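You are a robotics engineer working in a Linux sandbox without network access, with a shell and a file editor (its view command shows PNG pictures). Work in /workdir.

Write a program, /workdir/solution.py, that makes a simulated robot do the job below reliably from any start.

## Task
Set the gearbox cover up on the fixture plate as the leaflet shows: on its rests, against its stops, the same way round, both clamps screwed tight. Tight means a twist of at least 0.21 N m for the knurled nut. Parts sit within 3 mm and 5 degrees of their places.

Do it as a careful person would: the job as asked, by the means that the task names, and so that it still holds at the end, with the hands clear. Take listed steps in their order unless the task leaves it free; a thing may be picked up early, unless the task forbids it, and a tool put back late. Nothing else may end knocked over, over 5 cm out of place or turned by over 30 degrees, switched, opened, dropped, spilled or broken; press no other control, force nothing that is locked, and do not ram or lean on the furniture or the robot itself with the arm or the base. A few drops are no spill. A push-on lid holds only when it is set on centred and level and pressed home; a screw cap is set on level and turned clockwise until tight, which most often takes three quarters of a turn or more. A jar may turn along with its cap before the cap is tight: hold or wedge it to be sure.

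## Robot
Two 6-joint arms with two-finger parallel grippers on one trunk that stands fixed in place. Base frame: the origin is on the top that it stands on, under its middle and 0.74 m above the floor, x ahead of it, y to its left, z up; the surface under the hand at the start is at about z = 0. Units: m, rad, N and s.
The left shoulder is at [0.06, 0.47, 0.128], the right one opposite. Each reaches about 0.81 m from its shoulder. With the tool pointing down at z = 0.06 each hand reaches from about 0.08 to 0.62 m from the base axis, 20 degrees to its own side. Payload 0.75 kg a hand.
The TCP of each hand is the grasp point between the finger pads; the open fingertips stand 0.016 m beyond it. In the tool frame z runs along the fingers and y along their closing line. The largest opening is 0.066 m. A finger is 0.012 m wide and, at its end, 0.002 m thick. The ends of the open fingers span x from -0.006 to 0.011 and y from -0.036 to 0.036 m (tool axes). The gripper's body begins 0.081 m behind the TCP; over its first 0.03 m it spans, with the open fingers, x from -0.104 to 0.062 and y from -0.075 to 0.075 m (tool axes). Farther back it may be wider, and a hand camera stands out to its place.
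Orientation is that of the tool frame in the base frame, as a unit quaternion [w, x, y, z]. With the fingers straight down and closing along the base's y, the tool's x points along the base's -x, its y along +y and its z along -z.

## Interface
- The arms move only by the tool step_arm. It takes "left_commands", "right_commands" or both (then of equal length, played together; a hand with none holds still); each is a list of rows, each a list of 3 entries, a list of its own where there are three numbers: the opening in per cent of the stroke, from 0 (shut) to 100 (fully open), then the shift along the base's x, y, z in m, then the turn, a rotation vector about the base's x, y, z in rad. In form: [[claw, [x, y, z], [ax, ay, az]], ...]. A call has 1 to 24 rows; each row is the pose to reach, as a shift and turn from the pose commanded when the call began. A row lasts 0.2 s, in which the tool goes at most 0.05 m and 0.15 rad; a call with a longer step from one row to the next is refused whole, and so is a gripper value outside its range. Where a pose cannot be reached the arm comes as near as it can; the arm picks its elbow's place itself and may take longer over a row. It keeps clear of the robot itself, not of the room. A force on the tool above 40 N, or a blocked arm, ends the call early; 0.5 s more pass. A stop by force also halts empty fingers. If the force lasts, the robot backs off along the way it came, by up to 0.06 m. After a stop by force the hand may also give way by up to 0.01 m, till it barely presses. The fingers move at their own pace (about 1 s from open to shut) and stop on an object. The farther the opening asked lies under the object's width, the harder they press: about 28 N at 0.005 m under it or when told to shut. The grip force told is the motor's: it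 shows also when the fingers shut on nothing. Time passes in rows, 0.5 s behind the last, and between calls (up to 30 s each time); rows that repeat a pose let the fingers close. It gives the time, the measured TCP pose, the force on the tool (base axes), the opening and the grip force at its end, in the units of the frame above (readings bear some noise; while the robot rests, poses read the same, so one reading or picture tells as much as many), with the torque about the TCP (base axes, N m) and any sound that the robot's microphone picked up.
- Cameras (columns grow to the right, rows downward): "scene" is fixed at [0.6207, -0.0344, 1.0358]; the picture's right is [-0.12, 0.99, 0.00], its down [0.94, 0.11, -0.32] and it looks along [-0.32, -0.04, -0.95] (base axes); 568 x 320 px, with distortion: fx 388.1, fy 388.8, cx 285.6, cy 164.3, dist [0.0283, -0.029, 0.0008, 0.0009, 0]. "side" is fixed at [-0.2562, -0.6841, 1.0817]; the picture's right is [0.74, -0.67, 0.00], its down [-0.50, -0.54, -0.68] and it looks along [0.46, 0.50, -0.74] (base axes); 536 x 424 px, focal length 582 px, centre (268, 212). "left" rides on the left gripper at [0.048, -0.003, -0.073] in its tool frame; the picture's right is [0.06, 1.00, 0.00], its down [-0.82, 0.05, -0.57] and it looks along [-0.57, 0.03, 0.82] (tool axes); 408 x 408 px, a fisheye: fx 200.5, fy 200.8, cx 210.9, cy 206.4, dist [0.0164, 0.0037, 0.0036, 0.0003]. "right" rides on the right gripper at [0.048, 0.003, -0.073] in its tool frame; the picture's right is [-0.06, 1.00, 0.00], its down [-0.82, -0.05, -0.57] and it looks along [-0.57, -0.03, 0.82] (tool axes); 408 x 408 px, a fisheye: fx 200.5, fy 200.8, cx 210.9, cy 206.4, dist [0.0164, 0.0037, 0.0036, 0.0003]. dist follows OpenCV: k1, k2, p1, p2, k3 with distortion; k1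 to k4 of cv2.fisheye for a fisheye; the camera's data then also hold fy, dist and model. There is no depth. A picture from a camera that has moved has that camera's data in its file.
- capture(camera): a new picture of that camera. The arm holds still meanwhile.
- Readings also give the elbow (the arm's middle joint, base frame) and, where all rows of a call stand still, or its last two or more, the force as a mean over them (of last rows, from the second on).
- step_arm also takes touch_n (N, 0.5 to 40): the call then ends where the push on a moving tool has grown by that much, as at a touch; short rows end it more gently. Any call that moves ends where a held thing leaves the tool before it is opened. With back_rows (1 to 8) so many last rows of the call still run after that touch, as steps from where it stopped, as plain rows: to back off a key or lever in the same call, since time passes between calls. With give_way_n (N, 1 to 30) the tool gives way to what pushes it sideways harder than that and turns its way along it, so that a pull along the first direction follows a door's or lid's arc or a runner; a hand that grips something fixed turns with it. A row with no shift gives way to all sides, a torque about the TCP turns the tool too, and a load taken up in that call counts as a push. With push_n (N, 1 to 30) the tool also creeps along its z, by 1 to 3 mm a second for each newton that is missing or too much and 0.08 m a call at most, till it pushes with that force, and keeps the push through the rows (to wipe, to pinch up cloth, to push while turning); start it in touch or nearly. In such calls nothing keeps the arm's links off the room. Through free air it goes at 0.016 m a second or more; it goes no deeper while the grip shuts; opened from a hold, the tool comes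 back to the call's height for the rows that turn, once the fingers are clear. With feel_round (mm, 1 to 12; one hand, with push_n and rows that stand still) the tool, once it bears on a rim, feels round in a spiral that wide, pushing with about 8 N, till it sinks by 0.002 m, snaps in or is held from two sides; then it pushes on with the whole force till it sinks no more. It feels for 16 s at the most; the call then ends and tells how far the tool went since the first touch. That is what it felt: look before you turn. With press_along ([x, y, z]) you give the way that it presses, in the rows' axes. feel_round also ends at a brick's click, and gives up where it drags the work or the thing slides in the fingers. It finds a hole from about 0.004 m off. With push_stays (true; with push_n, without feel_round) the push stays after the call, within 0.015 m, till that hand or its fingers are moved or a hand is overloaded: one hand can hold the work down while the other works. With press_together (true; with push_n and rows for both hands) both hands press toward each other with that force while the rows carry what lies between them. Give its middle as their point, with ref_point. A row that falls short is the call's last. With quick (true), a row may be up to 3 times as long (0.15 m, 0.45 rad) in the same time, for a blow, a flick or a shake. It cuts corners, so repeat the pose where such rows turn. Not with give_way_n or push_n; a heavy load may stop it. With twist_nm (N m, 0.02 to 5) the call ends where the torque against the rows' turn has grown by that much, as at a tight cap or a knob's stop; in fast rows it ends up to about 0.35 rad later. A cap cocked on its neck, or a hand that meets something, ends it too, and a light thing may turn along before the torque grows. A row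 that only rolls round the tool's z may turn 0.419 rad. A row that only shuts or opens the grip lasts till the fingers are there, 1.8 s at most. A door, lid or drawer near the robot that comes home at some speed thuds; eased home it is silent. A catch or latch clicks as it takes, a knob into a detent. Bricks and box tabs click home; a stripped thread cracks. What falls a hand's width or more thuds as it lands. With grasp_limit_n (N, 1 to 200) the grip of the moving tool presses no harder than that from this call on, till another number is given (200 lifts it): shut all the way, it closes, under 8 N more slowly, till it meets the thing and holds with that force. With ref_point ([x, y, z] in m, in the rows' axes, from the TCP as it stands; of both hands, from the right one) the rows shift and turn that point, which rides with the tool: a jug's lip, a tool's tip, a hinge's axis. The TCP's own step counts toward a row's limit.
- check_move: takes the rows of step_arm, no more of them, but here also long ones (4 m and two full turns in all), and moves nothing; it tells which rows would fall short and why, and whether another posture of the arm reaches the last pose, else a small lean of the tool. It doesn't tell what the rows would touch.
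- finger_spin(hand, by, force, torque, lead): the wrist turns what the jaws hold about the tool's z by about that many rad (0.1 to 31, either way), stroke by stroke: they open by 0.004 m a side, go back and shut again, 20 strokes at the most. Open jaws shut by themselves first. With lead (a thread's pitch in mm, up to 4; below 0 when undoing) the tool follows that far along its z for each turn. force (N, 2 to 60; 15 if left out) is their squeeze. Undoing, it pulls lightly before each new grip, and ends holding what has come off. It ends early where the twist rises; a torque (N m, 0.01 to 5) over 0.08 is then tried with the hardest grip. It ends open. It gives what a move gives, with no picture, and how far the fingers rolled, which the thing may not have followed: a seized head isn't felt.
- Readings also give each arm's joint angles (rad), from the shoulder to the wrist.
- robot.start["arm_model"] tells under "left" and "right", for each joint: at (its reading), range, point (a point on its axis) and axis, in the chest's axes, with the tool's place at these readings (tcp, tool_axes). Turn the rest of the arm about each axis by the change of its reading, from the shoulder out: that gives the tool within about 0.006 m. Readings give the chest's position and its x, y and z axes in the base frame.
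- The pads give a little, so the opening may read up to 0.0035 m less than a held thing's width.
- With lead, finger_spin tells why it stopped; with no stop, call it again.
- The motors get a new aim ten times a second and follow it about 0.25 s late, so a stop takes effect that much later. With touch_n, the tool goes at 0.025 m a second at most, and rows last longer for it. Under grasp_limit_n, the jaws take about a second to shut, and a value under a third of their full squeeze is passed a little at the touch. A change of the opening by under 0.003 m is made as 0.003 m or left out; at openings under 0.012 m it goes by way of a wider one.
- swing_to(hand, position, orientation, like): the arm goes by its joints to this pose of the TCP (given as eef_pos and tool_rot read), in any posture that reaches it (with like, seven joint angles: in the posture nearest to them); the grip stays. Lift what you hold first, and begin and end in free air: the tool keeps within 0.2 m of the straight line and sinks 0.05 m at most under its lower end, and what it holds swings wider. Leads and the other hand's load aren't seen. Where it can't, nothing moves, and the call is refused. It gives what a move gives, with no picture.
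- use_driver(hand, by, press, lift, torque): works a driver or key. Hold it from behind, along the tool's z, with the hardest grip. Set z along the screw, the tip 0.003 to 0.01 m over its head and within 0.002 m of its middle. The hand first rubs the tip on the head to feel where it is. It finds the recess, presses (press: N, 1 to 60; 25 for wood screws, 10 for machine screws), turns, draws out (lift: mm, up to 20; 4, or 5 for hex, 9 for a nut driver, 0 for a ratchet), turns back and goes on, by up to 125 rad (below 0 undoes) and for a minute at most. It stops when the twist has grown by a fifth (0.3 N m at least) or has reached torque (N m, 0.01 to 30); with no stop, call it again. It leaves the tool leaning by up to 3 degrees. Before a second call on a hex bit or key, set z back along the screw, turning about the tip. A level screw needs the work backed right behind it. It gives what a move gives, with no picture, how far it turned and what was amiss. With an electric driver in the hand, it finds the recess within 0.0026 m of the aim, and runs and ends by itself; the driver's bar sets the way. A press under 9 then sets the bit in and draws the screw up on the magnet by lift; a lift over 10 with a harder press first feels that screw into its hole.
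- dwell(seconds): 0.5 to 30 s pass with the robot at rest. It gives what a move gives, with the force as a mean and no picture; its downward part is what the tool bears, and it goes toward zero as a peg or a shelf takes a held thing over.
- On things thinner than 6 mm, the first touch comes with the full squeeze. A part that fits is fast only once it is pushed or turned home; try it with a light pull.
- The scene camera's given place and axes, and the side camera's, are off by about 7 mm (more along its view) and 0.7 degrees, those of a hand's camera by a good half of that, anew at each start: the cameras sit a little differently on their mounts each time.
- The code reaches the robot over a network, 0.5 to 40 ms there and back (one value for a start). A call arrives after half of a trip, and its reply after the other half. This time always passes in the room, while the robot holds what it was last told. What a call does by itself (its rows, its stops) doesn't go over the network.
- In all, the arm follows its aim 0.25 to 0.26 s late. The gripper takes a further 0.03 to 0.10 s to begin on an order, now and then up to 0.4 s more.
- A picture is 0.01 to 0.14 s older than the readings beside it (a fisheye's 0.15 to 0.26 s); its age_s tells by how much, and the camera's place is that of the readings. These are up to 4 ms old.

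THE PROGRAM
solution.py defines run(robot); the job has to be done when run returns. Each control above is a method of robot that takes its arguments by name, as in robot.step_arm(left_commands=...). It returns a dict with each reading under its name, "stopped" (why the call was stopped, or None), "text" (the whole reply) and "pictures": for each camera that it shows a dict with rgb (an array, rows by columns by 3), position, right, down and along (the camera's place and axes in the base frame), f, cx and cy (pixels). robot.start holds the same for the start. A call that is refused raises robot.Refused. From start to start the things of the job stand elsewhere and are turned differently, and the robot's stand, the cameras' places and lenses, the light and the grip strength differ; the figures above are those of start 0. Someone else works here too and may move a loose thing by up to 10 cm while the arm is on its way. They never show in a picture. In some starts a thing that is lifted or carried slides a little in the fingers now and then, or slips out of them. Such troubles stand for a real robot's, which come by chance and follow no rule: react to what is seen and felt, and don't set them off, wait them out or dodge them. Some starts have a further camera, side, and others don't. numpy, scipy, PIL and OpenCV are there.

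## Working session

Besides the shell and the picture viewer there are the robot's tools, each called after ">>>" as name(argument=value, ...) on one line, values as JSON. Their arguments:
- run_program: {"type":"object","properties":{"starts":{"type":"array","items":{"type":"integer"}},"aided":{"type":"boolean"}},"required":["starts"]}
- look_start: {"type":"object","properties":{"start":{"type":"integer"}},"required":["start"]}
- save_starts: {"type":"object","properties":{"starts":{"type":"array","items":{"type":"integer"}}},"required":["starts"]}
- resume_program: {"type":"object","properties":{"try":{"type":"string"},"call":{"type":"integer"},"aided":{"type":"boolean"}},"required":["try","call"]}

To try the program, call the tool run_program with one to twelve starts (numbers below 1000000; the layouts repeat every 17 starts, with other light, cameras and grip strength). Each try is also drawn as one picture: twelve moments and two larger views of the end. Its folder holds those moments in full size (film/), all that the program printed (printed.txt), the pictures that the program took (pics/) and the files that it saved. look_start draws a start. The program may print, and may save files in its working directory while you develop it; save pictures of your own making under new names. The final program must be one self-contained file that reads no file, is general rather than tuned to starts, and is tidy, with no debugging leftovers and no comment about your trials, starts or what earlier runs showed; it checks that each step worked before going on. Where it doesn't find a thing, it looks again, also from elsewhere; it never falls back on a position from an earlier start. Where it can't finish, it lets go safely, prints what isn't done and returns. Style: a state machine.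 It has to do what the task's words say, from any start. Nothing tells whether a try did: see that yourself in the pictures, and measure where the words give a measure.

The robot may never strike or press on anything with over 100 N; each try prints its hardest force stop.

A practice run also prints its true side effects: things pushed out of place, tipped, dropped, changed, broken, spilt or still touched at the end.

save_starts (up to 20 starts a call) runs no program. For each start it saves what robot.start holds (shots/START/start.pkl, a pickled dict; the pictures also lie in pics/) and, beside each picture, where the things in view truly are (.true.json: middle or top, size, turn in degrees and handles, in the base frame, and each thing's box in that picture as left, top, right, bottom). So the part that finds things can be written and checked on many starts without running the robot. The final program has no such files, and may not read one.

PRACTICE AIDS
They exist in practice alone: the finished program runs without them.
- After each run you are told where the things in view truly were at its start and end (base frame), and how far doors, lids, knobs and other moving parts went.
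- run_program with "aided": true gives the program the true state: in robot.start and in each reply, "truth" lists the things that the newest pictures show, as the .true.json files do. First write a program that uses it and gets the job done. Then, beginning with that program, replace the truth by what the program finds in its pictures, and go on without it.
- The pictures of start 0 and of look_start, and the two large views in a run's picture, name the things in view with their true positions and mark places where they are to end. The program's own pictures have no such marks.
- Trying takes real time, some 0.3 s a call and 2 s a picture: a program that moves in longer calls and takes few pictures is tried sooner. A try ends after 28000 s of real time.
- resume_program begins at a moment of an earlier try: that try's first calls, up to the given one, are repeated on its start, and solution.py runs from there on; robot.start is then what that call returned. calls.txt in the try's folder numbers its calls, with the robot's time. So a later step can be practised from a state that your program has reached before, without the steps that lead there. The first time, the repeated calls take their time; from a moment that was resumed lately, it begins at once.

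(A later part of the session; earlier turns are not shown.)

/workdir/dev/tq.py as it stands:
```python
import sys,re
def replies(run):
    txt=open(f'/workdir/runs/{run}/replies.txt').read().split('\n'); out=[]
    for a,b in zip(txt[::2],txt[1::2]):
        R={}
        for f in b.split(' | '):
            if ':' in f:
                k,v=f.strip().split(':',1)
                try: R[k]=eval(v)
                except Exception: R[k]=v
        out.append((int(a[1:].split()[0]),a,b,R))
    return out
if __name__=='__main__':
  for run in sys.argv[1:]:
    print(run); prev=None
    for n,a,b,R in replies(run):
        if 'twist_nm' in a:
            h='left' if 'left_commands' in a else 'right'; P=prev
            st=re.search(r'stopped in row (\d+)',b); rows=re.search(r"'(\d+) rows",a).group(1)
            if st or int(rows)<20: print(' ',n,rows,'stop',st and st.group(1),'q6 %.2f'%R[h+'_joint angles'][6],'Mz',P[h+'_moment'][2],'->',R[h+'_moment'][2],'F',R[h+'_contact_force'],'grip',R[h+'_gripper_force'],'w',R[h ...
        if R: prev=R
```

View /workdir/v/slip123.png

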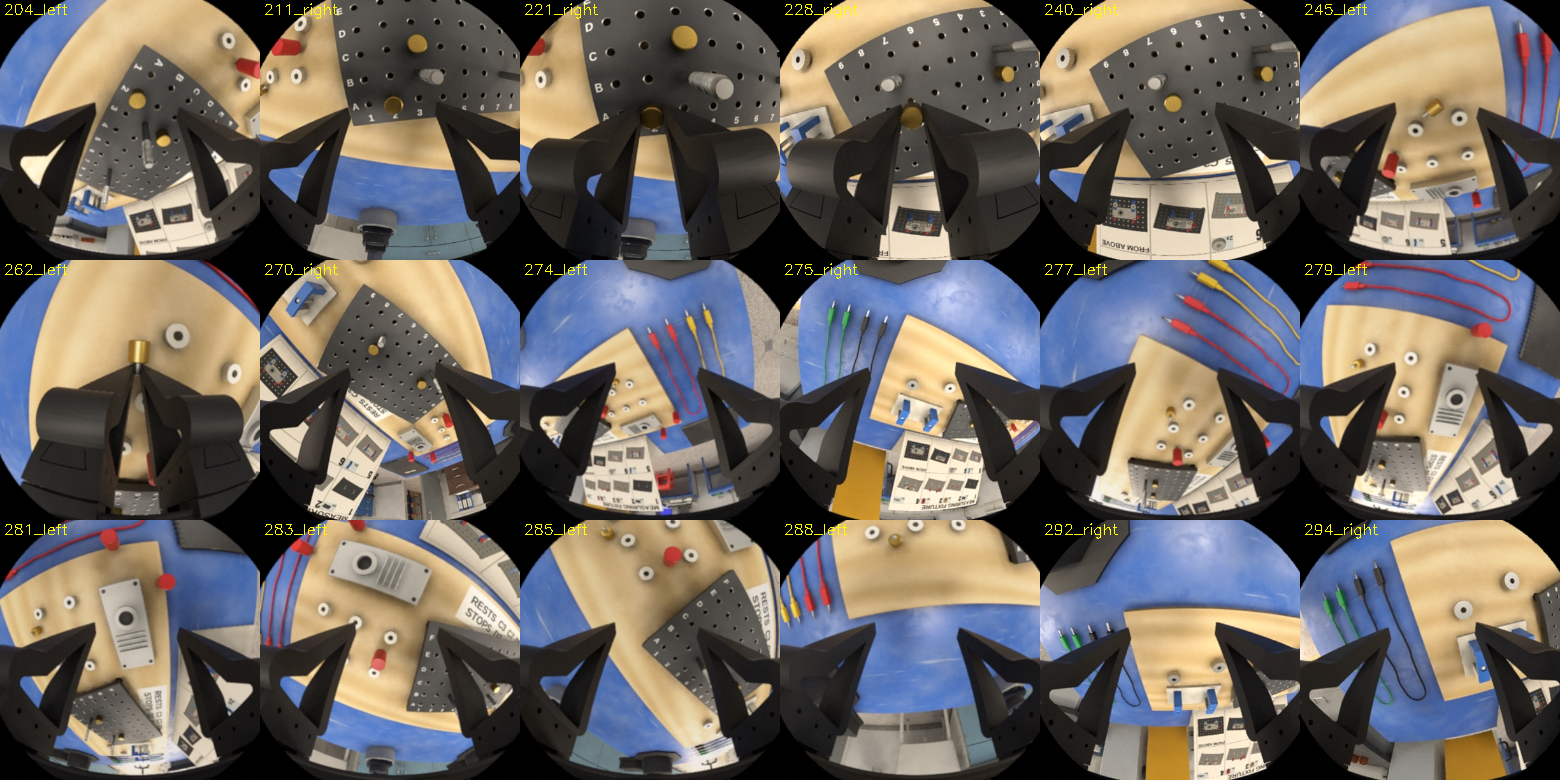

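```bash
cd /workdir && grep -c STRAIGHTEN runs/040_start*/log.txt; sed -n 386,440p runs/040_start106/log.txt | grep -v "settle\|grip left\|grip right" | cut -c1-150; cat runs/040_start106/printed.txt; echo ---; grep -n "def in_place" -A22 src/i_job.py; echo; diff <(grep -A22 "def in_place" runs/040_start106/solution.py | head -23) <(grep -A22 "def in_place" src/i_job.py); grep -n "def run" -A48 src/i_job.py | sed -n 1,75p; grep -n "MOST_" src/i_job.py
```

```text
runs/040_start103/log.txt:0
runs/040_start106/log.txt:3
runs/040_start107/log.txt:0
runs/040_start109/log.txt:0
runs/040_start110/log.txt:0
runs/040_start112/log.txt:0
runs/040_start113/log.txt:0
runs/040_start115/log.txt:0
    #747 plate [-0.7, 1.0, 0.2]
    #747 in place True 0.70 [-0.3, 0.4, 1.1] tilt 0.3 
    #747 in place True 0.32 [0.5, 0.9, 0.2] tilt 0.1 yaw -0.3
#719 TIGHTEN 1s cpu t=1476 
#747 CHOOSE 1s cpu t=1476 nut at B7 <- nut(320,-223,21 t0 s0.57) R0>R0 site 0.0
#747 INSPECT 4s cpu t=1498 nut at B7 <- nut(320,-222,21 t0 s0.75) R0>R0 site 0.0 err[-0.8, 1.0, -0.7] t0/0
    #762 in hand [-0.4, -0.1, 11.6] change [-0.4, -0.1, -0.0, -0.0, -0.0, -0.0] err[-0.2, 0.7, -0.7] t0/0
#755 PICK 0s cpu t=1513 
#763 CARRY 0s cpu t=1513 nut at B7 <- nut(320,-222,21 t0 s0.75) R0>R0 site 0.0
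    #766 in hand [-0.4, -0.1, 11.5] change [0.0, -0.0, -0.1, -0.0, -0.0, 0.0] err[0.2, -0.3, -0.0] t0/0
    #766 plate [-0.3, 0.0, -0.0]
    #772+1 lower aim 6 at [0.1, 0.1, 7.4, 0.3, -0.1, -0.1] F [3.1, 3.8, 11.6]
    #773+1 lower aim 2 at [-0.0, -0.0, 7.4, 0.3, -0.2, -0.1] F [3.2, 4.1, 15.7]
    #775 in hand [-0.4, -0.1, 11.5] change [0.0, 0.0, -0.0, -0.0, -0.0, -0.0] err[0.1, 0.6, -0.1] t0/0
#763 PUT 2s cpu t=1533 
    #780 plate [-0.4, -0.2, -0.2]
    #780 sought 0.58 [0.2, 0.3, -0.0] tilt 0.1 
#778 CHECK 0s cpu t=1534 
#780 INSPECT 4s cpu t=1548 nut at B7 <- nut(369,-93,93 t0 s0.71) R0>R0 site 0.0 err[-0.3, 0.3, 0.3] t0/0
#787 CHOOSE 0s cpu t=1548 nut at B7 <- nut(369,-93,93 t0 s0.71) R0>R0 site 0.0
    #790 plate [0.5, 0.2, 0.2]
    #793+1 roll 2.69  w24.9 [369.6, -93.5, 99.9]
    #800+1 roll 2.69  w25.1 [369.7, -92.7, 101.2]
    #808+1 roll 2.69  w25.1 [369.6, -92.7, 99.6]
    #816+1 roll 2.69  w25.1 [369.6, -92.4, 101.2]
    #823+1 roll 2.69  w25.1 [369.6, -92.4, 99.6]
    #830+1 roll 2.69  w25.1 [369.7, -92.2, 99.3]
---
557:    def in_place(seen, target):
558-        return seen.score > LEAST_SCORE and seen.matches(target)
559-
560-    def nut_stance(self, arm, roll, height):
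561-        """A hand's pose over the chosen stud, with its last joint at an angle and its tips over the clamp."""
562-        joints = arm.inverse(shift(carried(self.site.pose, EZ * (FINGER[0, 0] + height))) @ DOWN)
563-        return arm.forward(np.r_[joints[:5], roll])
564-
565-    def reach_nut(self, roll):
566-        """Bring the nearer hand over the chosen stud. Returns the arm."""
567-        arm = min(self.arms, key=lambda arm: norm(arm.shoulder - self.site.middle))
568-        self.take_turn(arm)
569-        arm.opening = NUT_OPENING
570-        self.travel(arm, self.nut_stance(arm, roll, 32 * MM))
571-        self.world.track_plate(arm.look())
572-        arm.settle(self.nut_stance(arm, roll, 29 * MM), 1.5 * MM)
573-        return arm
574-
575-    def shut_on_nut(self, arm, roll, height):
576-        arm.settle(self.nut_stance(arm, roll, height), 0.7 * MM)
577-        arm.grip(0.0)
578-        if not Load(arm, NUT, GRASPS[NUT][0]).held:
579-            raise Setback("the fingers missed the nut on the stud")

123:    def run(self):
124-        while self.state is not State.DONE:
125-            self.step()
126-
127-    def step(self):
128-        try:
129-            self.state = getattr(self, self.state.name.lower())()
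130-        except Setback as setback:
131-            print(f"{self.state.name}: {setback}")
132-            self.state = State.DONE if self.state is State.FINISH else State.RECOVER
133-        self.visits[self.state] += 1
134-        if self.visits[self.state] > MOST_VISITS[self.state]:
135-            self.state = State.FINISH
136-
137-    # Moving and looking
138-
139-    def loaded(self, arm):
140-        return self.load is not None and self.load.arm is arm
141-
142-    def obstacles(self, arm):
143-        """All that an arm must keep clear of, the other one's load included."""
144-        return self.world.obstacles(arm) + (self.load.part.solids if self.load and not self.loaded(arm) else [])
145-
146-    def tips(self, arm):
147-        """The points of an arm's fingers and of its load, in the tool frame."""
148-        if not self.loaded(arm):
149-            return finger_points(arm.opening)
150-        load = self.load
151-        return np.vstack([finger_points(load.grasp.width), carried(inv(load.grasp.pose), load.kind.skin)])
152-
153-    def path_to(self, arm, goal):
154-        sag = self.load.kind.sag if self.loaded(arm) else 0.0
155-        return route(arm, goal, self.obstacles(arm), self.tips(arm), 15 * MM + sag)
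156-
157-    def travel(self, arm, goal):
158-        arm.go(self.path_to(arm, goal))
159-
160-    def look_from(self, arm, poses):
161-        """A list with the view from the first of some poses that the arm gets to, if there is one."""
162-        for path in filter(None, (self.path_to(arm, pose) for pose in poses)):
163-            arm.go(path)
164-            return [arm.look()]
165-        return []
166-
167-    def park(self, arm):
168-        if norm(difference(arm.pose, parking(arm))[:3]) > 0.03:
169-            self.travel(arm, parking(arm))
170-
171-    def take_turn(self, arm):
--
637:    def run_down(arm):
638-        """A long stroke on a nut, which ends where the nut begins to bear. Returns the twist met."""
639-        if arm.roll(ROLL, 0.23, twist_nm=BEARING_TORQUE):
640-            arm.relax()
641-            return BEARING_TORQUE
642-        return 0.0
643-
644-    @staticmethod
645-    def draw_up(arm):
646-        """Turn a nut on in small steps, till it is tight or the fingers slide. Returns the twist reached.
647-
648-        This does without a stop on torque, after which the wrist would swing back and undo the nut.
649-        Fingers that have shut on the nut's corners first slide onto its flats, where they hold best.
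650-        """
651-        readings, torque = [0.0], 0.0
652-        for angle in np.arange(0.08 - ROLL, 2 - ROLL, 0.08):
653-            arm.roll(angle, 0.04)
654-            readings.append(arm.reading("moment")[2])
655-            torque = max(torque, np.mean(readings[-2:]))
656-            sliding = angle + ROLL > 0.9 and readings[-1] < torque - 0.15
657-            if torque >= TIGHT_TORQUE or sliding or arm.width < 23.5 * MM:
658-                break
659-        return torque
660-
661-    def recover(self):
18:MOST_FAILURES = 5   # to put one load somewhere
19:MOST_STROKES = 20
43:MOST_VISITS = dict.fromkeys(State, 90) | {State.RECOVER: 30, State.NUDGE: 12, State.STRAIGHTEN: 5}
134:        if self.visits[self.state] > MOST_VISITS[self.state]:
395:        if self.way.target is None or load.failures >= MOST_FAILURES:
587:        for _ in range(MOST_STROKES):
```

```bash
cd /workdir && cat > dev/t96.py <<'EOF'
import sys, glob, os, re
import numpy as np
from tq import replies
for d in sorted(glob.glob('/workdir/runs/03[6-9]_start*') + glob.glob('/workdir/runs/040_start*')):
    run = os.path.basename(d)
    if not os.path.exists(d + '/replies.txt'): continue
    free = []
    for n, a, b, R in replies(run):
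        if 'twist_nm' in a and 'stopped in row' not in b and R:
            h = 'left' if 'left_commands' in a else 'right'
            free.append(R[h + '_moment'][2])
    up = re.findall(r'draw_up ([\d.]+)', open(d + '/log.txt').read())
    if free: print(run, 'free-running reading: median %.2f max %.2f n %d' % (np.median(free), max(free), len(free)), '| draw_up', up)
EOF
cd dev && python t96.py
```

```text
040_start103 free-running reading: median 0.02 max 0.09 n 13 | draw_up ['0.34', '0.38']
040_start106 free-running reading: median 0.03 max 0.09 n 12 | draw_up ['0.41', '0.35', '0.34', '0.34', '0.34']
040_start107 free-running reading: median 0.04 max 0.26 n 14 | draw_up ['0.43', '0.35']
040_start109 free-running reading: median 0.05 max 0.17 n 13 | draw_up ['0.42', '0.43']
040_start110 free-running reading: median 0.05 max 0.11 n 14 | draw_up ['0.39', '0.34']
040_start112 free-running reading: median 0.04 max 0.08 n 14 | draw_up ['0.35', '0.34']
040_start113 free-running reading: median 0.05 max 0.10 n 12 | draw_up ['0.34', '0.30', '0.34']
040_start115 free-running reading: median 0.03 max 0.11 n 14 | draw_up ['0.35', '0.35']
```

```bash
cd /workdir && diff <(sed -n '1,/^def run/p' runs/040_start106/solution.py) <(sed -n '1,/^def run/p' solution.py) | head -120; grep -n "^LEAST_SCORE" -r src; grep -h "yaw" runs/03[6-9]_start*/log.txt runs/04[01]_start*/log.txt | grep "in place" | awk '{print $4,$5}' | sort -k2 -n | tr '\n' ';'; echo; for d in runs/04[234]_start*; do python - "$d" <<'EOF'
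import sys,os
d=sys.argv[1]
L=[l.split() for l in open(d+'/calls.txt')]
print(os.path.basename(d), len(L), 'swing_to in last 330 calls:', [l[0] for l in L[-330:] if l[3]=='swing_to'])
EOF
done
```

```text
599,601c599,601
<             trial = pose @ twist(change)
<             return np.r_[((view.project(carried(trial, points)) - pixels) * weights).ravel(),
<                          untwist(inv(start) @ trial) / slack]
---
>             moved = pose @ twist(change)
>             return np.r_[((view.project(carried(moved, points)) - pixels) * weights).ravel(),
>                          untwist(inv(start) @ moved) / slack]
1642c1642
< COVER_SEAT = np.array([-0.6, 0.85]) * MM       # the cover's middle on the plate when it touches the stops
---
> COVER_SEAT = np.array([-0.65, 1.2]) * MM       # the cover's middle on the plate when it touches the stops
src/g_world.py:16:LEAST_SCORE, SURE_SCORE, GOOD_SCORE = 0.3, 0.43, 0.62
False 0.29;False 0.29;False 0.29;True 0.32;True 0.39;True 0.42;True 0.42;True 0.43;True 0.43;True 0.46;True 0.48;True 0.49;True 0.49;True 0.51;True 0.51;True 0.52;True 0.52;True 0.52;False 0.56;True 0.56;True 0.57;
042_start119 754 swing_to in last 330 calls: ['428', '457', '486', '521', '583', '642', '666', '733']
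042_start120 704 swing_to in last 330 calls: ['416', '451', '482', '509', '577', '620', '687']
042_start121 786 swing_to in last 330 calls: ['484', '518', '552', '623', '670', '695', '768']
042_start122 757 swing_to in last 330 calls: ['439', '475', '505', '537', '601', '655', '681', '738']
042_start123 867 swing_to in last 330 calls: ['571', '606', '638', '641', '722', '773', '841']
042_start124 722 swing_to in last 330 calls: ['400', '420', '451', '485', '518', '583', '626', '704']
042_start125 781 swing_to in last 330 calls: ['458', '490', '523', '568', '632', '679', '762']
042_start126 741 swing_to in last 330 calls: ['448', '481', '513', '542', '614', '661', '715']
043_start127 799 swing_to in last 330 calls: ['479', '513', '586', '661', '686', '750']
043_start128 794 swing_to in last 330 calls: ['485', '513', '544', '547', '626', '680', '706', '774']
043_start129 794 swing_to in last 330 calls: ['494', '524', '550', '576', '641', '687', '711', '775']
043_start130 754 swing_to in last 330 calls: ['453', '472', '507', '537', '571', '574', '631', '673', '736']
043_start131 750 swing_to in last 330 calls: ['427', '459', '495', '524', '559', '628', '669', '734']
044_start132 809 swing_to in last 330 calls: ['516', '550', '585', '654', '695', '757']
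044_start133 1092 swing_to in last 330 calls: ['782', '855', '919', '924', '1004', '1073']
044_start134 767 swing_to in last 330 calls: ['440', '469', '497', '525', '560', '632', '685', '746']
044_start135 782 swing_to in last 330 calls: ['483', '513', '547', '617', '666', '690', '760']
```

```bash
cd /workdir && python - <<'EOF'
import cv2, numpy as np, glob, os
f=[p for p in sorted(glob.glob('runs/044_start133/pics/*.png'),key=lambda p:int(os.path.basename(p).split('_')[0])) if 66<int(os.path.basename(p).split('_')[0])<470]
print(len(f), ' '.join(os.path.basename(p)[:-4].replace('_left','L').replace('_right','R') for p in f))
ims=[]
for p in f[::2][:63]:
    im=cv2.resize(cv2.imread(p),(204,204),interpolation=cv2.INTER_AREA); cv2.putText(im,os.path.basename(p)[:-4],(3,14),0,.45,(0,255,255)); ims.append(im)
ims+= [ims[0]*0]*(-len(ims)%9)
cv2.imwrite('v/s133.png',np.vstack([np.hstack(ims[i:i+9]) for i in range(0,len(ims),9)]))
EOF
grep -n "def choose" -A48 src/i_job.py; grep -n "cannot follow" -B16 -A4 src/*.py | cut -c1-150
```

```text
101 070L 077L 078R 080L 083L 086L 090L 092L 095L 098R 101R 103R 105R 107R 110R 112R 116R 119R 122R 126L 128L 132L 135L 142L 150L 167L 169L 171L 173L 176L 179L 182L 185L 193L 197L 213L 215L 217L 220L 225R 233R 239R 250R 252R 255R 258R 260R 266R 276L 278L 281L 285L 290L 295L 308L 313R 326R 331R 344R 346R 348R 351R 355R 360L 361R 363L 365L 368L 370L 372L 375L 377L 379L 381L 383L 386L 388L 391R 393R 396R 398R 400R 402R 404R 406R 408R 410R 412R 415R 420R 422R 426R 428R 431R 433R 439R 445R 451L 452R 461L 466L
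298:    def choose(self):
299-        """Choose the next site of the leaflet, and the part that gets there most easily."""
300-        self.site = self.world.next_site
301-        if self.baffled:
302-            return State.SURVEY
303-        if self.site is None:
304-            return State.FINISH
305-        if self.site.part:
306-            return State.ALIGN if self.site.kind is COVER else State.TIGHTEN
307-        options = []
308-        for part in self.world.loose:
309-            if part.kind is self.site.kind:
310-                planner = Planner(self.world, part)
311-                way = planner.plan(planner.stances(part), self.site)
312-                merit = 6 * self.world.credit(part) + 5 * part.confirmed + 8 * self.world.on_plate(part)
313-                options.append(((way.cost if way else 50) - merit, part, way))
314-        if not options:
315-            self.lost = True
316-            raise Setback(f"no {self.site.kind.name} is in sight")
317-        _, self.part, self.way = min(options, key=lambda option: option[0])
318-        return State.PICK if self.part.confirmed and self.way else State.INSPECT
319-
320-    def inspect(self):
321-        """Look at the chosen part and at its neighbours from close by."""
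322-        world, part = self.world, self.part
323-        nearest = min(self.arms, key=lambda arm: norm(arm.shoulder - part.middle))
324-        arm = self.way.take.arm if self.way else nearest
325-        self.take_turn(arm)
326-        views = self.look_round(arm, part.middle, 3)
327-        world.loose.remove(part)
328-        seen = world.identify(part.kind, part.middle, views)
329-        if seen and seen.score > SURE_SCORE:
330-            world.loose.append(seen)
331-        else:
332-            world.doubts[part] = 0.12
333-        x, y, z = part.middle
334-        world.update(views, ((x - 0.12, x + 0.12), (y - 0.12, y + 0.12), (0, max(WORK_AREA[2][1], z + 0.01))))
335-        near = [other for other in world.loose if other.kind is part.kind and other.overlaps(part)]
336-        if not near or near[0].score < SURE_SCORE:
337-            world.loose = [other for other in world.loose if other not in near]
338-            self.misses, self.lost = self.misses + 1, True
339-            if self.misses % 3 == 0:
340-                raise Setback(f"the {part.kind.name} is not where it seemed to be")
341-            return State.CHOOSE
342-        self.misses, self.lost = 0, False
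343-        self.part, planner = near[0], Planner(world, near[0])
344-        self.part.confirmed = True
345-        for site in world.sites:
346-            if not site.part and site.holds(self.part):
src/b_arm.py-114-    def forward(self, joints):
src/b_arm.py-115-        return self.foot @ self.nominal_pose(joints + self.offset)
src/b_arm.py-116-
src/b_arm.py-117-    def inverse(self, pose):
src/b_arm.py-118-        return self.nominal_joints(inv(self.foot) @ pose) - self.offset
src/b_arm.py-119-
src/b_arm.py-120-    def strain(self, pose):
src/b_arm.py-121-        """0 for an easy posture, 1 or more near the limits, infinite out of reach."""
src/b_arm.py-122-        joints = self.inverse(pose)
src/b_arm.py-123-        if not within_limits(joints):
src/b_arm.py-124-            return math.inf
src/b_arm.py-125-        near = [(1.15 - joints[2]) / 0.45, (abs(joints[3]) - 1.8) / 0.9, (abs(joints[5]) - 2.4) / 0.4,
src/b_arm.py-126-                (0.9 - joints[4]) / 0.5, (joints[4] - 1.9) / 0.2, (joints[1] - 0.95) / 0.2]
src/b_arm.py-127-        return float((np.maximum(near, 0) ** 2).sum())
src/b_arm.py-128-
src/b_arm.py-129-    def line(self, start, end, spacing=20 * MM):
src/b_arm.py:130:        """Joint values along a straight way, or None where the arm cannot follow it."""
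src/b_arm.py-131-        change = difference(start, end)
src/b_arm.py-132-        count = max(1, math.ceil(max(norm(change[:3]), norm(change[3:]) * 0.25) / spacing))
src/b_arm.py-133-        path = np.array([self.inverse(displaced(start, change * k / count)) for k in range(count + 1)])
src/b_arm.py-134-        smooth = np.abs(np.diff(path, axis=0)).max() < 0.6
--
src/b_arm.py-192-            moves = np.abs(joints - at) * LEVER > 0.25 * MM
src/b_arm.py-193-            way = np.where(moves, np.sign(joints - at), way)
src/b_arm.py-194-            at = np.where(moves, joints, at)
src/b_arm.py-195-            aim = np.where(moves, at + np.where(way > 0, *self.lead), aim)
src/b_arm.py-196-            aims.append(self.nominal_pose(aim))
src/b_arm.py-197-        stopped = self.play(aims + aims[-1:], **options)
src/b_arm.py-198-        if learn and not stopped:
src/b_arm.py-199-            found = aim - self.joints
src/b_arm.py-200-            for row, sign in enumerate((1, -1)):
src/b_arm.py-201-                change = np.clip(found - self.lead[row], -0.008, 0.008)
src/b_arm.py-202-                self.lead[row] += 0.6 * change * (way == sign)
src/b_arm.py-203-                self.lead[1 - row] = self.lead[row] - sign * np.clip(self.lead[0] - self.lead[1], *FRICTION_BAND)
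src/b_arm.py-204-        return stopped
src/b_arm.py-205-
src/b_arm.py-206-    def go(self, path, **options):
src/b_arm.py-207-        if path is None:
src/b_arm.py:208:            raise Setback(f"the {self.name} arm cannot follow a planned way")
src/b_arm.py-209-        stopped = self.follow(path, **options)
src/b_arm.py-210-        if stopped:
src/b_arm.py-211-            raise Setback(f"the {self.name} arm was stopped: {stopped}")
src/b_arm.py-212-
```

View /workdir/v/s133.png

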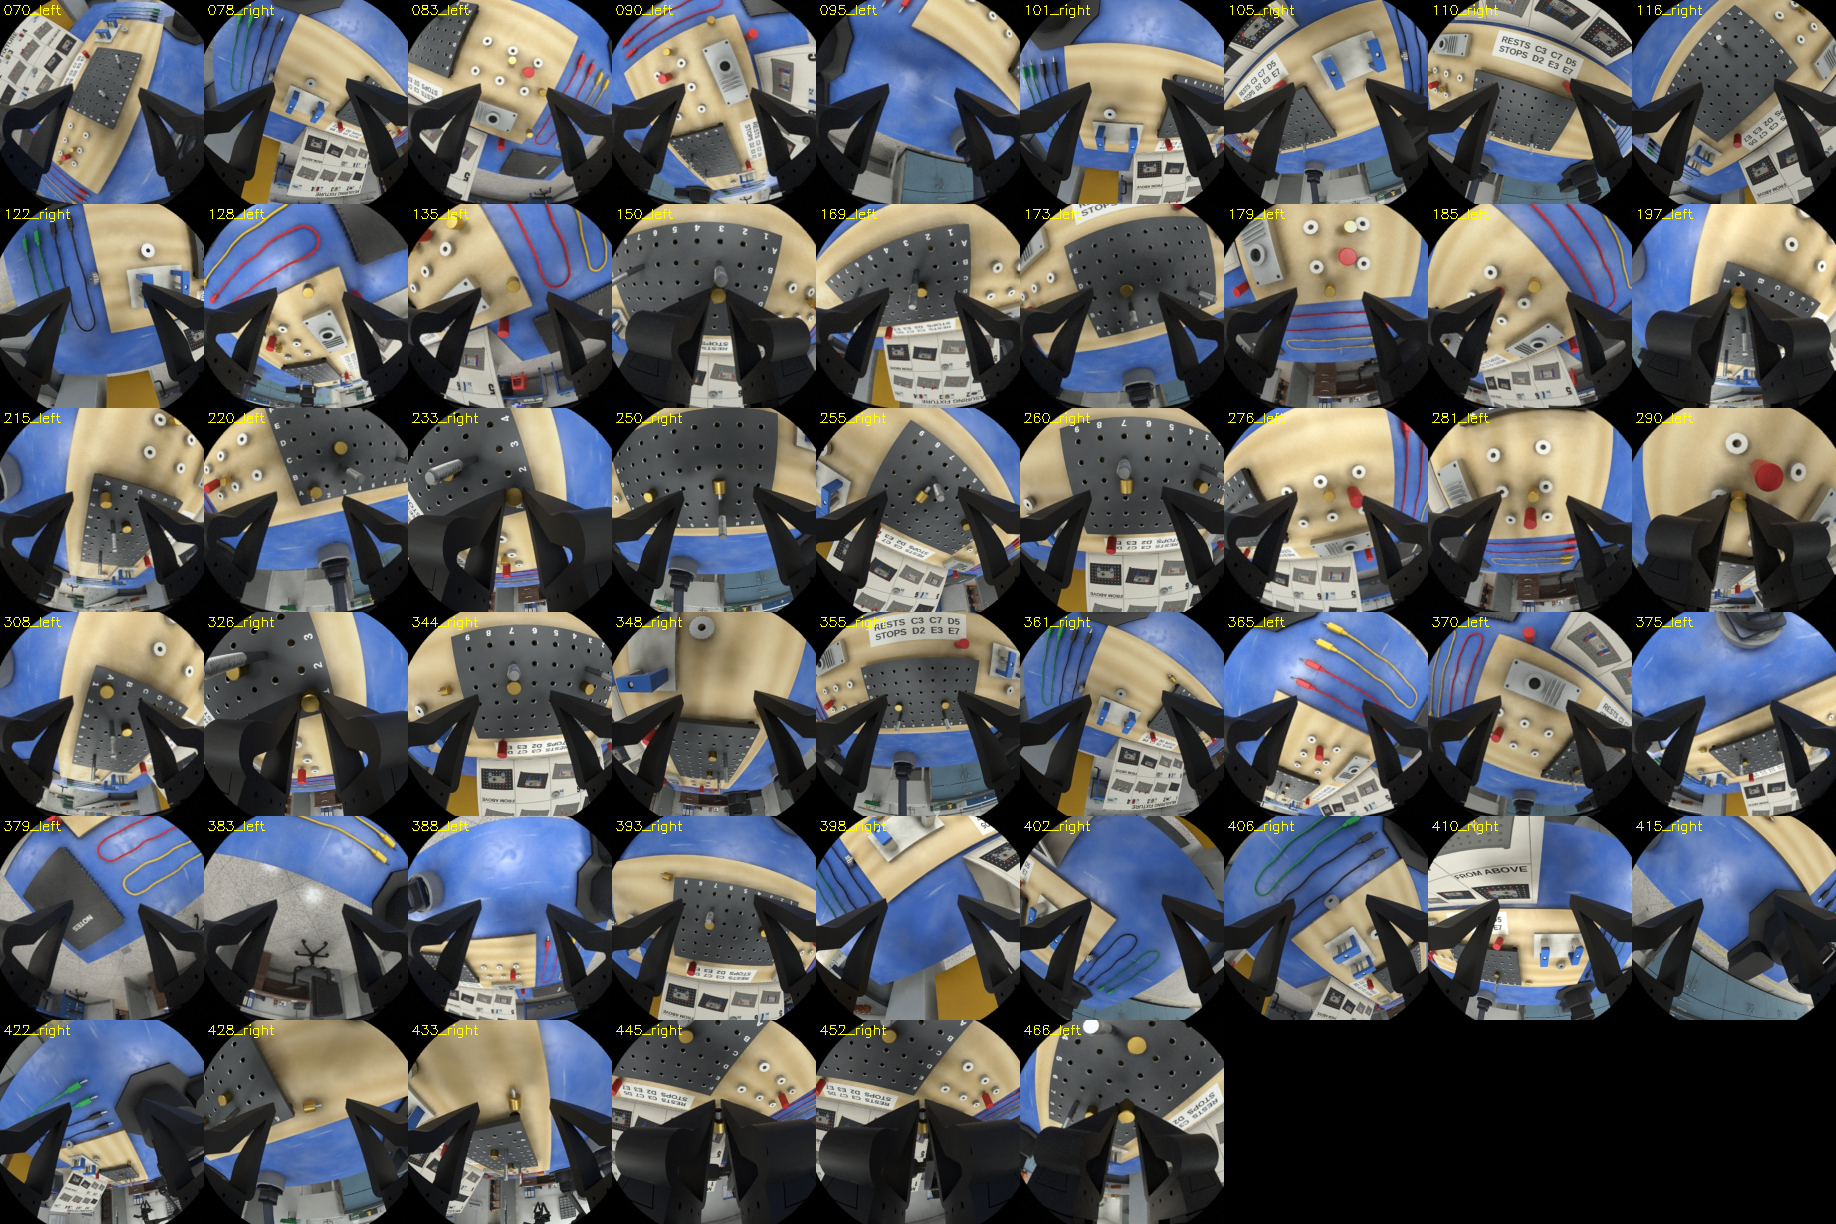

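```bash
cd /workdir && python - <<'EOF'
import cv2, numpy as np
names="225_right 233_right 239_right 250_right 252_right 258_right 260_right 266_right 276_left 313_right 331_right 344_right".split()
ims=[]
for n in names:
    im=cv2.imread(f'/workdir/runs/044_start133/pics/{n}.png'); cv2.putText(im,n,(3,14),0,.5,(0,255,255)); ims.append(im)
cv2.imwrite('/workdir/v/s133b.png',np.vstack([np.hstack(ims[i:i+4]) for i in (0,4,8)]))
EOF
sed -n 344,558p src/i_job.py; sed -n 661,740p src/i_job.py
```

```text
        self.part.confirmed = True
        for site in world.sites:
            if not site.part and site.holds(self.part):
                return self.accept(self.part, site)
        self.way = planner.plan(planner.stances(self.part), self.site)
        return State.PICK if self.way else State.NUDGE

    def nudge(self):
        """With shut fingers, move a part that no hand can take as it lies to where it has more room."""
        arm, tool, steps = Planner(self.world, self.part).push()
        self.take_turn(arm)
        arm.grip(0.0)
        self.travel(arm, shift(EZ * 30 * MM) @ tool)
        for height in (14 * MM, 0.0):
            arm.settle(shift(EZ * height) @ tool, 0.8 * MM)
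        arm.go([arm.inverse(shift(step) @ tool) for step in steps], learn=False)
        arm.relax()
        self.lift(arm, 40 * MM)
        self.part.pose, self.part.confirmed = shift(steps[-1] - steps[0]) @ self.part.pose, False
        return State.INSPECT

    def pick(self):
        part, take = self.part, self.way.take
        arm, solids = take.arm, self.world.obstacles()
        self.take_turn(arm)
        hovers = [shift(EZ * height * MM) @ take.tool for height in (30, 40, 50, 65, 80)]
        arm.opening = STROKE
        self.travel(arm, next((pose for pose in hovers if hand_gap(solids, pose, finger_points(STROKE)) > 8 * MM),
                              hovers[-1]))
        part.confirmed = False
        seen = refined(part, [arm.look()], NEARBY)
        if seen.score < 0.6 * SURE_SCORE or norm(seen.middle - part.middle) > 3 * MM:
            return State.INSPECT
        arm.opening = take.opening
        tool = shift(seen.middle - part.middle) @ take.tool if part.kind.round else seen.pose @ take.grasp.pose
        arm.grip(take.opening)
        arm.settle(shift(EZ * 22 * MM) @ tool, 1.2 * MM)
        self.world.doubts[seen] = 0.06
        self.load = self.shut_on(arm, seen, take.grasp, tool)
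        del self.world.doubts[seen]
        self.world.loose.remove(part)
        self.measure_load()
        self.lift(arm, 26 * MM + part.kind.sag)
        return State.CARRY

    def carry(self):
        """With a part in the hand: plan the rest of its way."""
        load = self.load
        take = Stance(load.arm, load.grasp, load.arm.pose, 0.0, 0.0)
        self.baffled = load.failures >= 2
        self.way = Planner(self.world, load.part).plan([take], self.site, direct=not self.baffled)
        if self.way.target is None or load.failures >= MOST_FAILURES:
            return State.LAY_DOWN
        return State.PUT if self.way.put.arm is load.arm else State.HAND_OVER

    def hand_over(self):
        load, giver, taker, grasp = self.load, self.load.arm, self.way.put.arm, self.way.put.grasp
        here, there = Planner(self.world, load.part).meeting(giver, load.grasp, taker, grasp)
        self.take_turn(giver)
        self.travel(giver, here)
        taker.opening = STROKE
        self.travel(taker, there @ BACK_OFF)
        self.measure_load()
        relative = min((spin @ grasp.pose for spin in spins(load.kind, 1)),
                       key=lambda pose: norm(difference(load.part.pose @ pose, there)[3:]))
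        taker.settle(load.part.pose @ relative @ shift(0, 0, -28 * MM), 1.2 * MM)
        seen = refined(load.part, [taker.look(), giver.look()], NEARBY)
        if not load.held:
            raise Setback(f"the {load.kind.name} is no longer in the fingers")
        taker.grip(grasp.width + 12 * MM)
        self.load = self.shut_on(taker, seen, grasp, seen.pose @ relative)
        giver.grip(load.grasp.width + 10 * MM)
        self.measure_load()
        giver.move(giver.pose @ BACK_OFF, 8 * MM)
        self.park(giver)
        return State.CARRY

    def put(self):
        world, load, target = self.world, self.load, self.way.target
        arm, kind, fitting = load.arm, load.kind, target is self.site
        entry = kind.entry if world.on_plate(target) else 0.0
        place = self.way.put.tool @ inv(self.way.put.grasp.pose)
        if fitting and kind is COVER:
            place = place @ shift(*COVER_CLEARANCE, 0)
        self.take_turn(arm)
        hover = shift(EZ * (entry + 18 * MM)) @ place @ load.grasp.pose
        self.travel(arm, hover)
        arm.settle(hover, 2.5 * MM)
        view, plate = self.measure_load(), world.plate
        if entry:
            world.track_plate(view)
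            place = world.plate @ inv(plate) @ place
        seat = place @ load.grasp.pose
        arm.settle(shift(EZ * (entry + 5 * MM)) @ seat, kind.play)
        if entry and kind is COVER:
            for height in (34 * MM, 22 * MM):   # between the studs, and just over the stops
                arm.settle(shift(EZ * height) @ seat, kind.play, 3 * MM)
        elif entry:
            seat = self.thread_in(arm, seat, entry)
        height = THREAD_LENGTH if fitting and kind is NUT else 0.0
        if self.lower(arm, seat, height - 5 * MM) > height + 5 * MM:
            raise Setback(f"the {kind.name} does not go down to its seat")
        if fitting and kind is COVER:
            self.slide_home()
        elif fitting and kind not in PINS:
            self.measure_load()
            if not load.shows or load.part.tilt > 12 * DEG:
                raise Setback(f"the {kind.name} has tipped over on the stud")
        self.part = Thing(kind, shift(EZ * height) @ target.pose if fitting else place)
        world.loose.append(self.part)
        self.let_go(self.way.put.opening)
        return State.CHECK

    def thread_in(self, arm, seat, entry):
        """Lower the load past its entry, feeling round if it bears on the rim. Returns the seat as found."""
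        if self.lower(arm, seat, entry - 13 * MM) > entry - 5 * MM:
            arm.feel_round()
        offset = difference(seat, arm.pose)[:3]
        if offset[2] > entry - 4 * MM:
            raise Setback(f"the {self.load.kind.name} does not find its way in")
        return shift(offset * [1, 1, 0]) @ seat

    def lower(self, arm, seat, height):
        """Aim at a height over a seat; returns the height that the hand gets to."""
        stopped = arm.follow(arm.line(arm.pose, shift(EZ * height) @ seat, 2 * MM) or [], learn=False)
        if stopped or not self.load.held:
            raise Setback(f"putting the {self.load.kind.name} down was cut short: {stopped or 'it slipped'}")
        return arm.pose[2, 3] - seat[2, 3]

    def slide_home(self):
        """Slide the cover on its rests till it just touches its stops, which a push would tip in their holes.
        The fingers open under an unchanged aim, so that the arm does not drag the cover off again."""
        load, arm = self.load, self.load.arm
        goal = levelled(self.site.pose, 0.0) @ inv(levelled(load.part.pose, 0.0)) @ arm.pose
        for _ in range(5):
            arm.settle(goal, 0.35 * MM, MM)
            if stop_misfit(load.part, self.site) < 0.35 * MM:
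                break
        arm.opening = STROKE
        arm.play([arm.aim] * 3)

    def let_go(self, opening):
        arm = self.load.arm
        arm.relax()
        arm.grip(opening)
        self.load = None
        self.lift(arm, 30 * MM)

    def lay_down(self):
        """Lay the load on the board, from where it can be taken anew."""
        load, arm = self.load, self.load.arm
        self.take_turn(arm)
        pose = Planner(self.world, load.part).roomy_spot(arm, load.grasp, self.tips(arm), self.site)
        self.travel(arm, shift(EZ * 20 * MM) @ pose)
        self.lower(arm, pose, -2 * MM)
        self.world.loose.append(Thing(load.kind, load.part.pose, SURE_SCORE))
        self.let_go(min(STROKE, load.grasp.width + 12 * MM))
        return State.CHOOSE

    def check(self):
        """See at a glance whether the part stands where it belongs. In doubt, look closely."""
        world, arm, part = self.world, self.way.put.arm, self.part
        fitting = self.way.target is self.site
        if hand_gap(world.obstacles(), arm.pose, finger_points(STROKE)) > 4 * MM:
            arm.grip(STROKE)
        views = [arm.look()]
        world.track_plate(views[0])
        seen = sought(part, views)
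        if seen.score < GOOD_SCORE or (fitting and not self.site.filled(seen, views)):
            return State.INSPECT
        part.pose, part.score, part.confirmed = seen.pose, seen.score, True
        return self.accept(part, self.site) if fitting else State.CHOOSE

    def accept(self, part, site):
        self.world.loose.remove(part)
        site.part, site.done = part, part.kind not in (COVER, NUT)
        return State.CHOOSE

    def align(self):
        """Measure the cover against the plate. Where it is not flush with its stops, take it again and slide it."""
        world, site, cover = self.world, self.site, self.site.part
        world.loose.append(cover)
        site.part = None
        takes = Planner(world, cover).stances(cover)
        if not takes:
            raise Setback("no hand gets at the cover")
        take = min(takes, key=lambda take: take.cost + 10 * norm(difference(take.arm.pose, take.tool)[:3]))
        arm = take.arm
        self.take_turn(arm)
        arm.opening = STROKE
        for height in (30, 50, 70):
            self.travel(arm, shift(EZ * height * MM) @ take.tool)
            view = arm.look()
            tracked, seen = world.track_plate(view), sought(Thing(COVER, site.pose), [view])
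            if tracked and seen.score > GOOD_SCORE:
                break
        if not site.filled(seen, [view]):
            raise Setback("the cover does not lie on its rests")
        cover.pose = seen.pose
        if stop_misfit(cover, site) < (0.55 + 0.06 * self.visits[State.ALIGN]) * MM:
            self.accept(cover, site)
            site.done = True
            return State.CHOOSE
        arm.settle(shift(EZ * 22 * MM) @ cover.pose @ take.grasp.pose, 1.2 * MM)
        self.load = self.shut_on(arm, cover, take.grasp, cover.pose @ take.grasp.pose)
        world.loose.remove(cover)
        self.measure_load()
        self.slide_home()
        site.part = Thing(COVER, site.pose)
        self.let_go(STROKE)
        return State.ALIGN

    @staticmethod
    def in_place(seen, target):
        return seen.score > LEAST_SCORE and seen.matches(target)
    def recover(self):
        """Get the hands clear. Go on with a part that is still held; else look at everything again."""
        self.clear_hands()
        if not self.world.sites:
            return State.CALIBRATE
        if self.load:
            self.load.failures += 1
            self.sight_plate(self.load.arm.look())
            return State.CARRY
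        arm = min(self.arms, key=lambda arm: norm(arm.shoulder - self.world.plate[:3, 3]))
        self.take_turn(arm)
        arm.opening = STROKE
        for _, pose in sorted(self.vantages(arm, self.world.plate[:3, 3], 0.22), key=lambda entry: entry[0])[:9:3]:
            if any(map(self.sight_plate, self.look_from(arm, [pose]))):
                break
        return State.SURVEY

    def sight_plate(self, view):
        """Find the plate in a view, even if it was shoved. Tells whether it was seen."""
        seen = find_plate(view, self.world.plate)
        if seen:
            self.world.move_plate(seen.pose)
        return seen is not None

    def clear_hands(self):
        if self.load and not self.load.held:
            self.load = None
        for arm in sorted(self.arms, key=self.loaded):
            self.withdraw(arm)

    def withdraw(self, arm):
        """Open a hand that has no load and back it off the other one; raise a hand that is near the table,
        and move one that is boxed in to where it has more room."""
        if not self.loaded(arm):
            if arm.opening == 0:
                arm.relax()
                arm.grip(min(STROKE, max(arm.width, 20 * MM) + 12 * MM))
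            if norm(self.arms[0].pose[:3, 3] - self.arms[1].pose[:3, 3]) < 0.08:
                arm.move(arm.pose @ BACK_OFF, 8 * MM)
        if hand_gap(self.world.obstacles(), arm.pose, self.tips(arm)) < 15 * MM:
            arm.relax()
            arm.go(arm.line(arm.pose, raised(arm, arm.pose, arm.pose[2, 3] + 30 * MM), 6 * MM) or [])
        if self.path_to(arm, parking(arm)) is None:
            solids, tips = self.obstacles(arm), self.tips(arm)
            steps = [shift(40 * MM * unit(np.array(way))) @ arm.pose for way in itertools.product((-1, 0, 1), repeat=3)]
            arm.move(max((pose for pose in steps if arm.line(arm.pose, pose)), default=arm.pose,
                         key=lambda pose: hand_gap(solids, pose, tips) - 0.005 * arm.strain(pose)))

    def finish(self):
        for name in [site.name for site in self.world.sites if not site.done] if self.world.sites else ["anything"]:
            print(f"Not done: {name}")
        self.clear_hands()
        if self.load:
            self.lay_down()
        for arm in self.arms:
            self.park(arm)
        return State.DONE


def run(robot):
    Job(robot).run()
```

View /workdir/v/s133b.png

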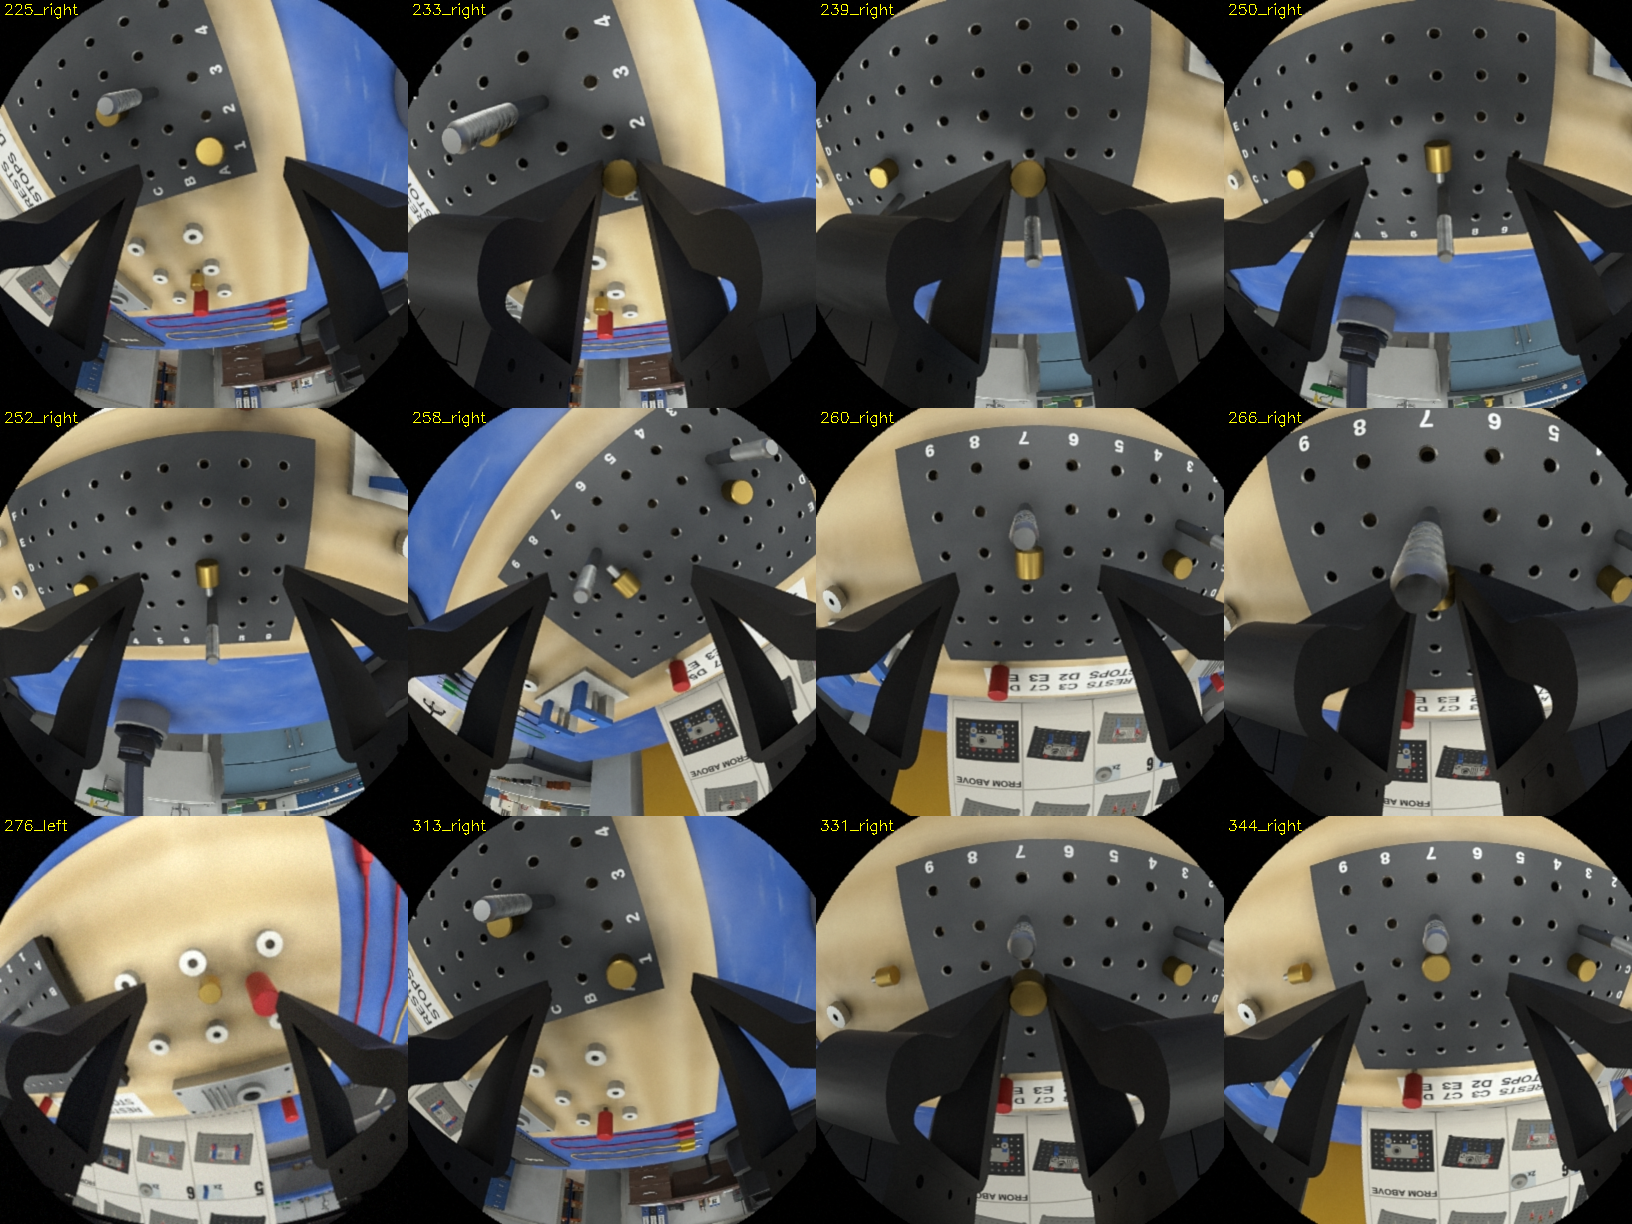

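```bash
cd /workdir && cat ed.py && sed -n 1,22p src/i_job.py && sed -n 100,122p src/i_job.py && grep -n "def matches" -A10 -r src && sed -n 12,20p src/g_world.py
```

```text
def sub(f,a,b,n=1):
    f='/workdir/'+f; s=open(f).read(); assert s.count(a)>=1,(f,a); assert n!=1 or s.count(a)==1,(f,a,s.count(a)); open(f,'w').write(s.replace(a,b))
# ----------------------------------------------------------------------------------------------
# The job
# ----------------------------------------------------------------------------------------------

REST_HEIGHT, CLAMP_HEIGHT = 16 * MM, 42 * MM
COVER_SEAT = np.array([-0.65, 1.2]) * MM       # the cover's middle on the plate when it touches the stops
COVER_CLEARANCE = np.array([3.5, -3.5]) * MM   # from there to where it is let down
COVER_CONTACTS = np.array([[-65, 12.5, 0], [-50, 27, 0], [50, 27, 0]]) * MM   # with the end stop and the side stops
BEARING_TORQUE = 0.14   # tells that a nut has met its clamp
LEAST_TORQUE = 0.27     # the 0.21 N m asked for and the wrist's own friction
TIGHT_TORQUE = 0.33     # the same with a margin, which is given up bit by bit where the fingers slide first
ROLL = 2.7              # the last joint's swing to either side in a stroke
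NUT_OPENING = 39 * MM
# How far a load may be from where it is supposed, along and about: the pads, their closing line, the vertical.
SHIFTED = np.r_[1.5 * MM, 1.5 * MM, 0.05 * MM, 0.02 * DEG, 0.3 * DEG, 0.3 * DEG]
SLID = np.r_[0.25 * MM, 0.25 * MM, 0.6 * MM, 0.02 * DEG, 0.5 * DEG, 0.1 * DEG]
SWUNG = np.r_[0.25 * MM, 0.25 * MM, 1.5 * MM, 0.02 * DEG, 5 * DEG, 0.1 * DEG]
MOST_FAILURES = 5   # to put one load somewhere
MOST_STROKES = 20


class State(Enum):
    local = inv(tool) @ part.pose @ shift(part.kind.middle)
    if part.kind.round:
        swing = np.cross(local[:3, 2], unit(local[:3, 2] * [1, 0, 1]))
    else:
        across = local[:3, np.argmax(np.abs(local[1, :3]))]
        swing = np.cross(across * np.sign(across[1]), EY)
    slide = -local[1, 3] if abs(local[1, 3]) < 6 * MM else 0.0
    return tool @ displaced(local, np.r_[0, slide, 0, swing]) @ shift(-part.kind.middle)


class Job:
    """The state machine. Each state is the method of that name, which returns the next state."""

    def __init__(self, robot):
        self.link = Link(robot)
        self.arms = [Arm(self.link, "left"), Arm(self.link, "right")]
        self.world = World(self.arms)
        self.site = self.part = self.way = self.load = None
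        self.visits, self.misses = Counter(), 0
        self.lost = False      # whether the part that is needed has been sought in vain
        self.baffled = False   # whether a part would not go where it should, so that all is to be looked at again
        self.state = State.CALIBRATE

src/f_match.py:138:def matches(kind, poses, views, radius, step, keep=5):
src/f_match.py-139-    """The best fits of a thing to views, starting from poses that may be off by a radius on the level."""
src/f_match.py-140-    shifts = grid((-radius, radius + 1e-6), (-radius, radius + 1e-6), step).reshape(-1, 3)
src/f_match.py-141-    rough = []
src/f_match.py-142-    for pose in poses:
src/f_match.py-143-        lines = outlines(Thing(kind, pose), views)
src/f_match.py-144-        if lines:
src/f_match.py-145-            scores = edge_scores(lines, shifts)
src/f_match.py-146-            rough.append(Thing(kind, shift(shifts[scores.argmax()]) @ pose, scores.max()))
src/f_match.py-147-    rough.sort(key=lambda thing: -thing.score)
src/f_match.py-148-    return [refined(thing, views, STANDING if abs(thing.pose[2, 2]) > 0.999 else LYING) for thing in rough[:keep]]
--
src/e_parts.py:88:    def matches(self, other, distance=2.5 * MM, angle=4 * DEG):
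src/e_parts.py-89-        """Whether two things are alike, and in the same place and attitude."""
src/e_parts.py-90-        turned = (angle_between(self.pose[:3, 2], other.pose[:3, 2]) if self.kind.round
src/e_parts.py-91-                  else norm(difference(self.pose, other.pose)[3:]))
src/e_parts.py-92-        return self.kind is other.kind and norm(self.middle - other.middle) < distance and turned < angle
src/e_parts.py-93-
src/e_parts.py-94-    def overlaps(self, other):
src/e_parts.py-95-        return min(self.solids[0].distance(other.middle), other.solids[0].distance(self.middle)) < 3 * MM
src/e_parts.py-96-
src/e_parts.py-97-
LEAFLET_STAND = box((0, 110), (-212, 212), (0, 294)).placed(LEAFLET_LEAN)
FINGER_ROOM = box((-25, 27), (-62, 62), (-81, 17))
CRUISE = 66 * MM   # fingers and load travel at least this high, above any loose part
# Scores of a match that is worth a close look, that is believed after one, and that needs none.
LEAST_SCORE, SURE_SCORE, GOOD_SCORE = 0.3, 0.43, 0.62
DOWN = turn(EY * math.pi)


def lowered(yaw, pitch=0.0, roll=0.0):
```

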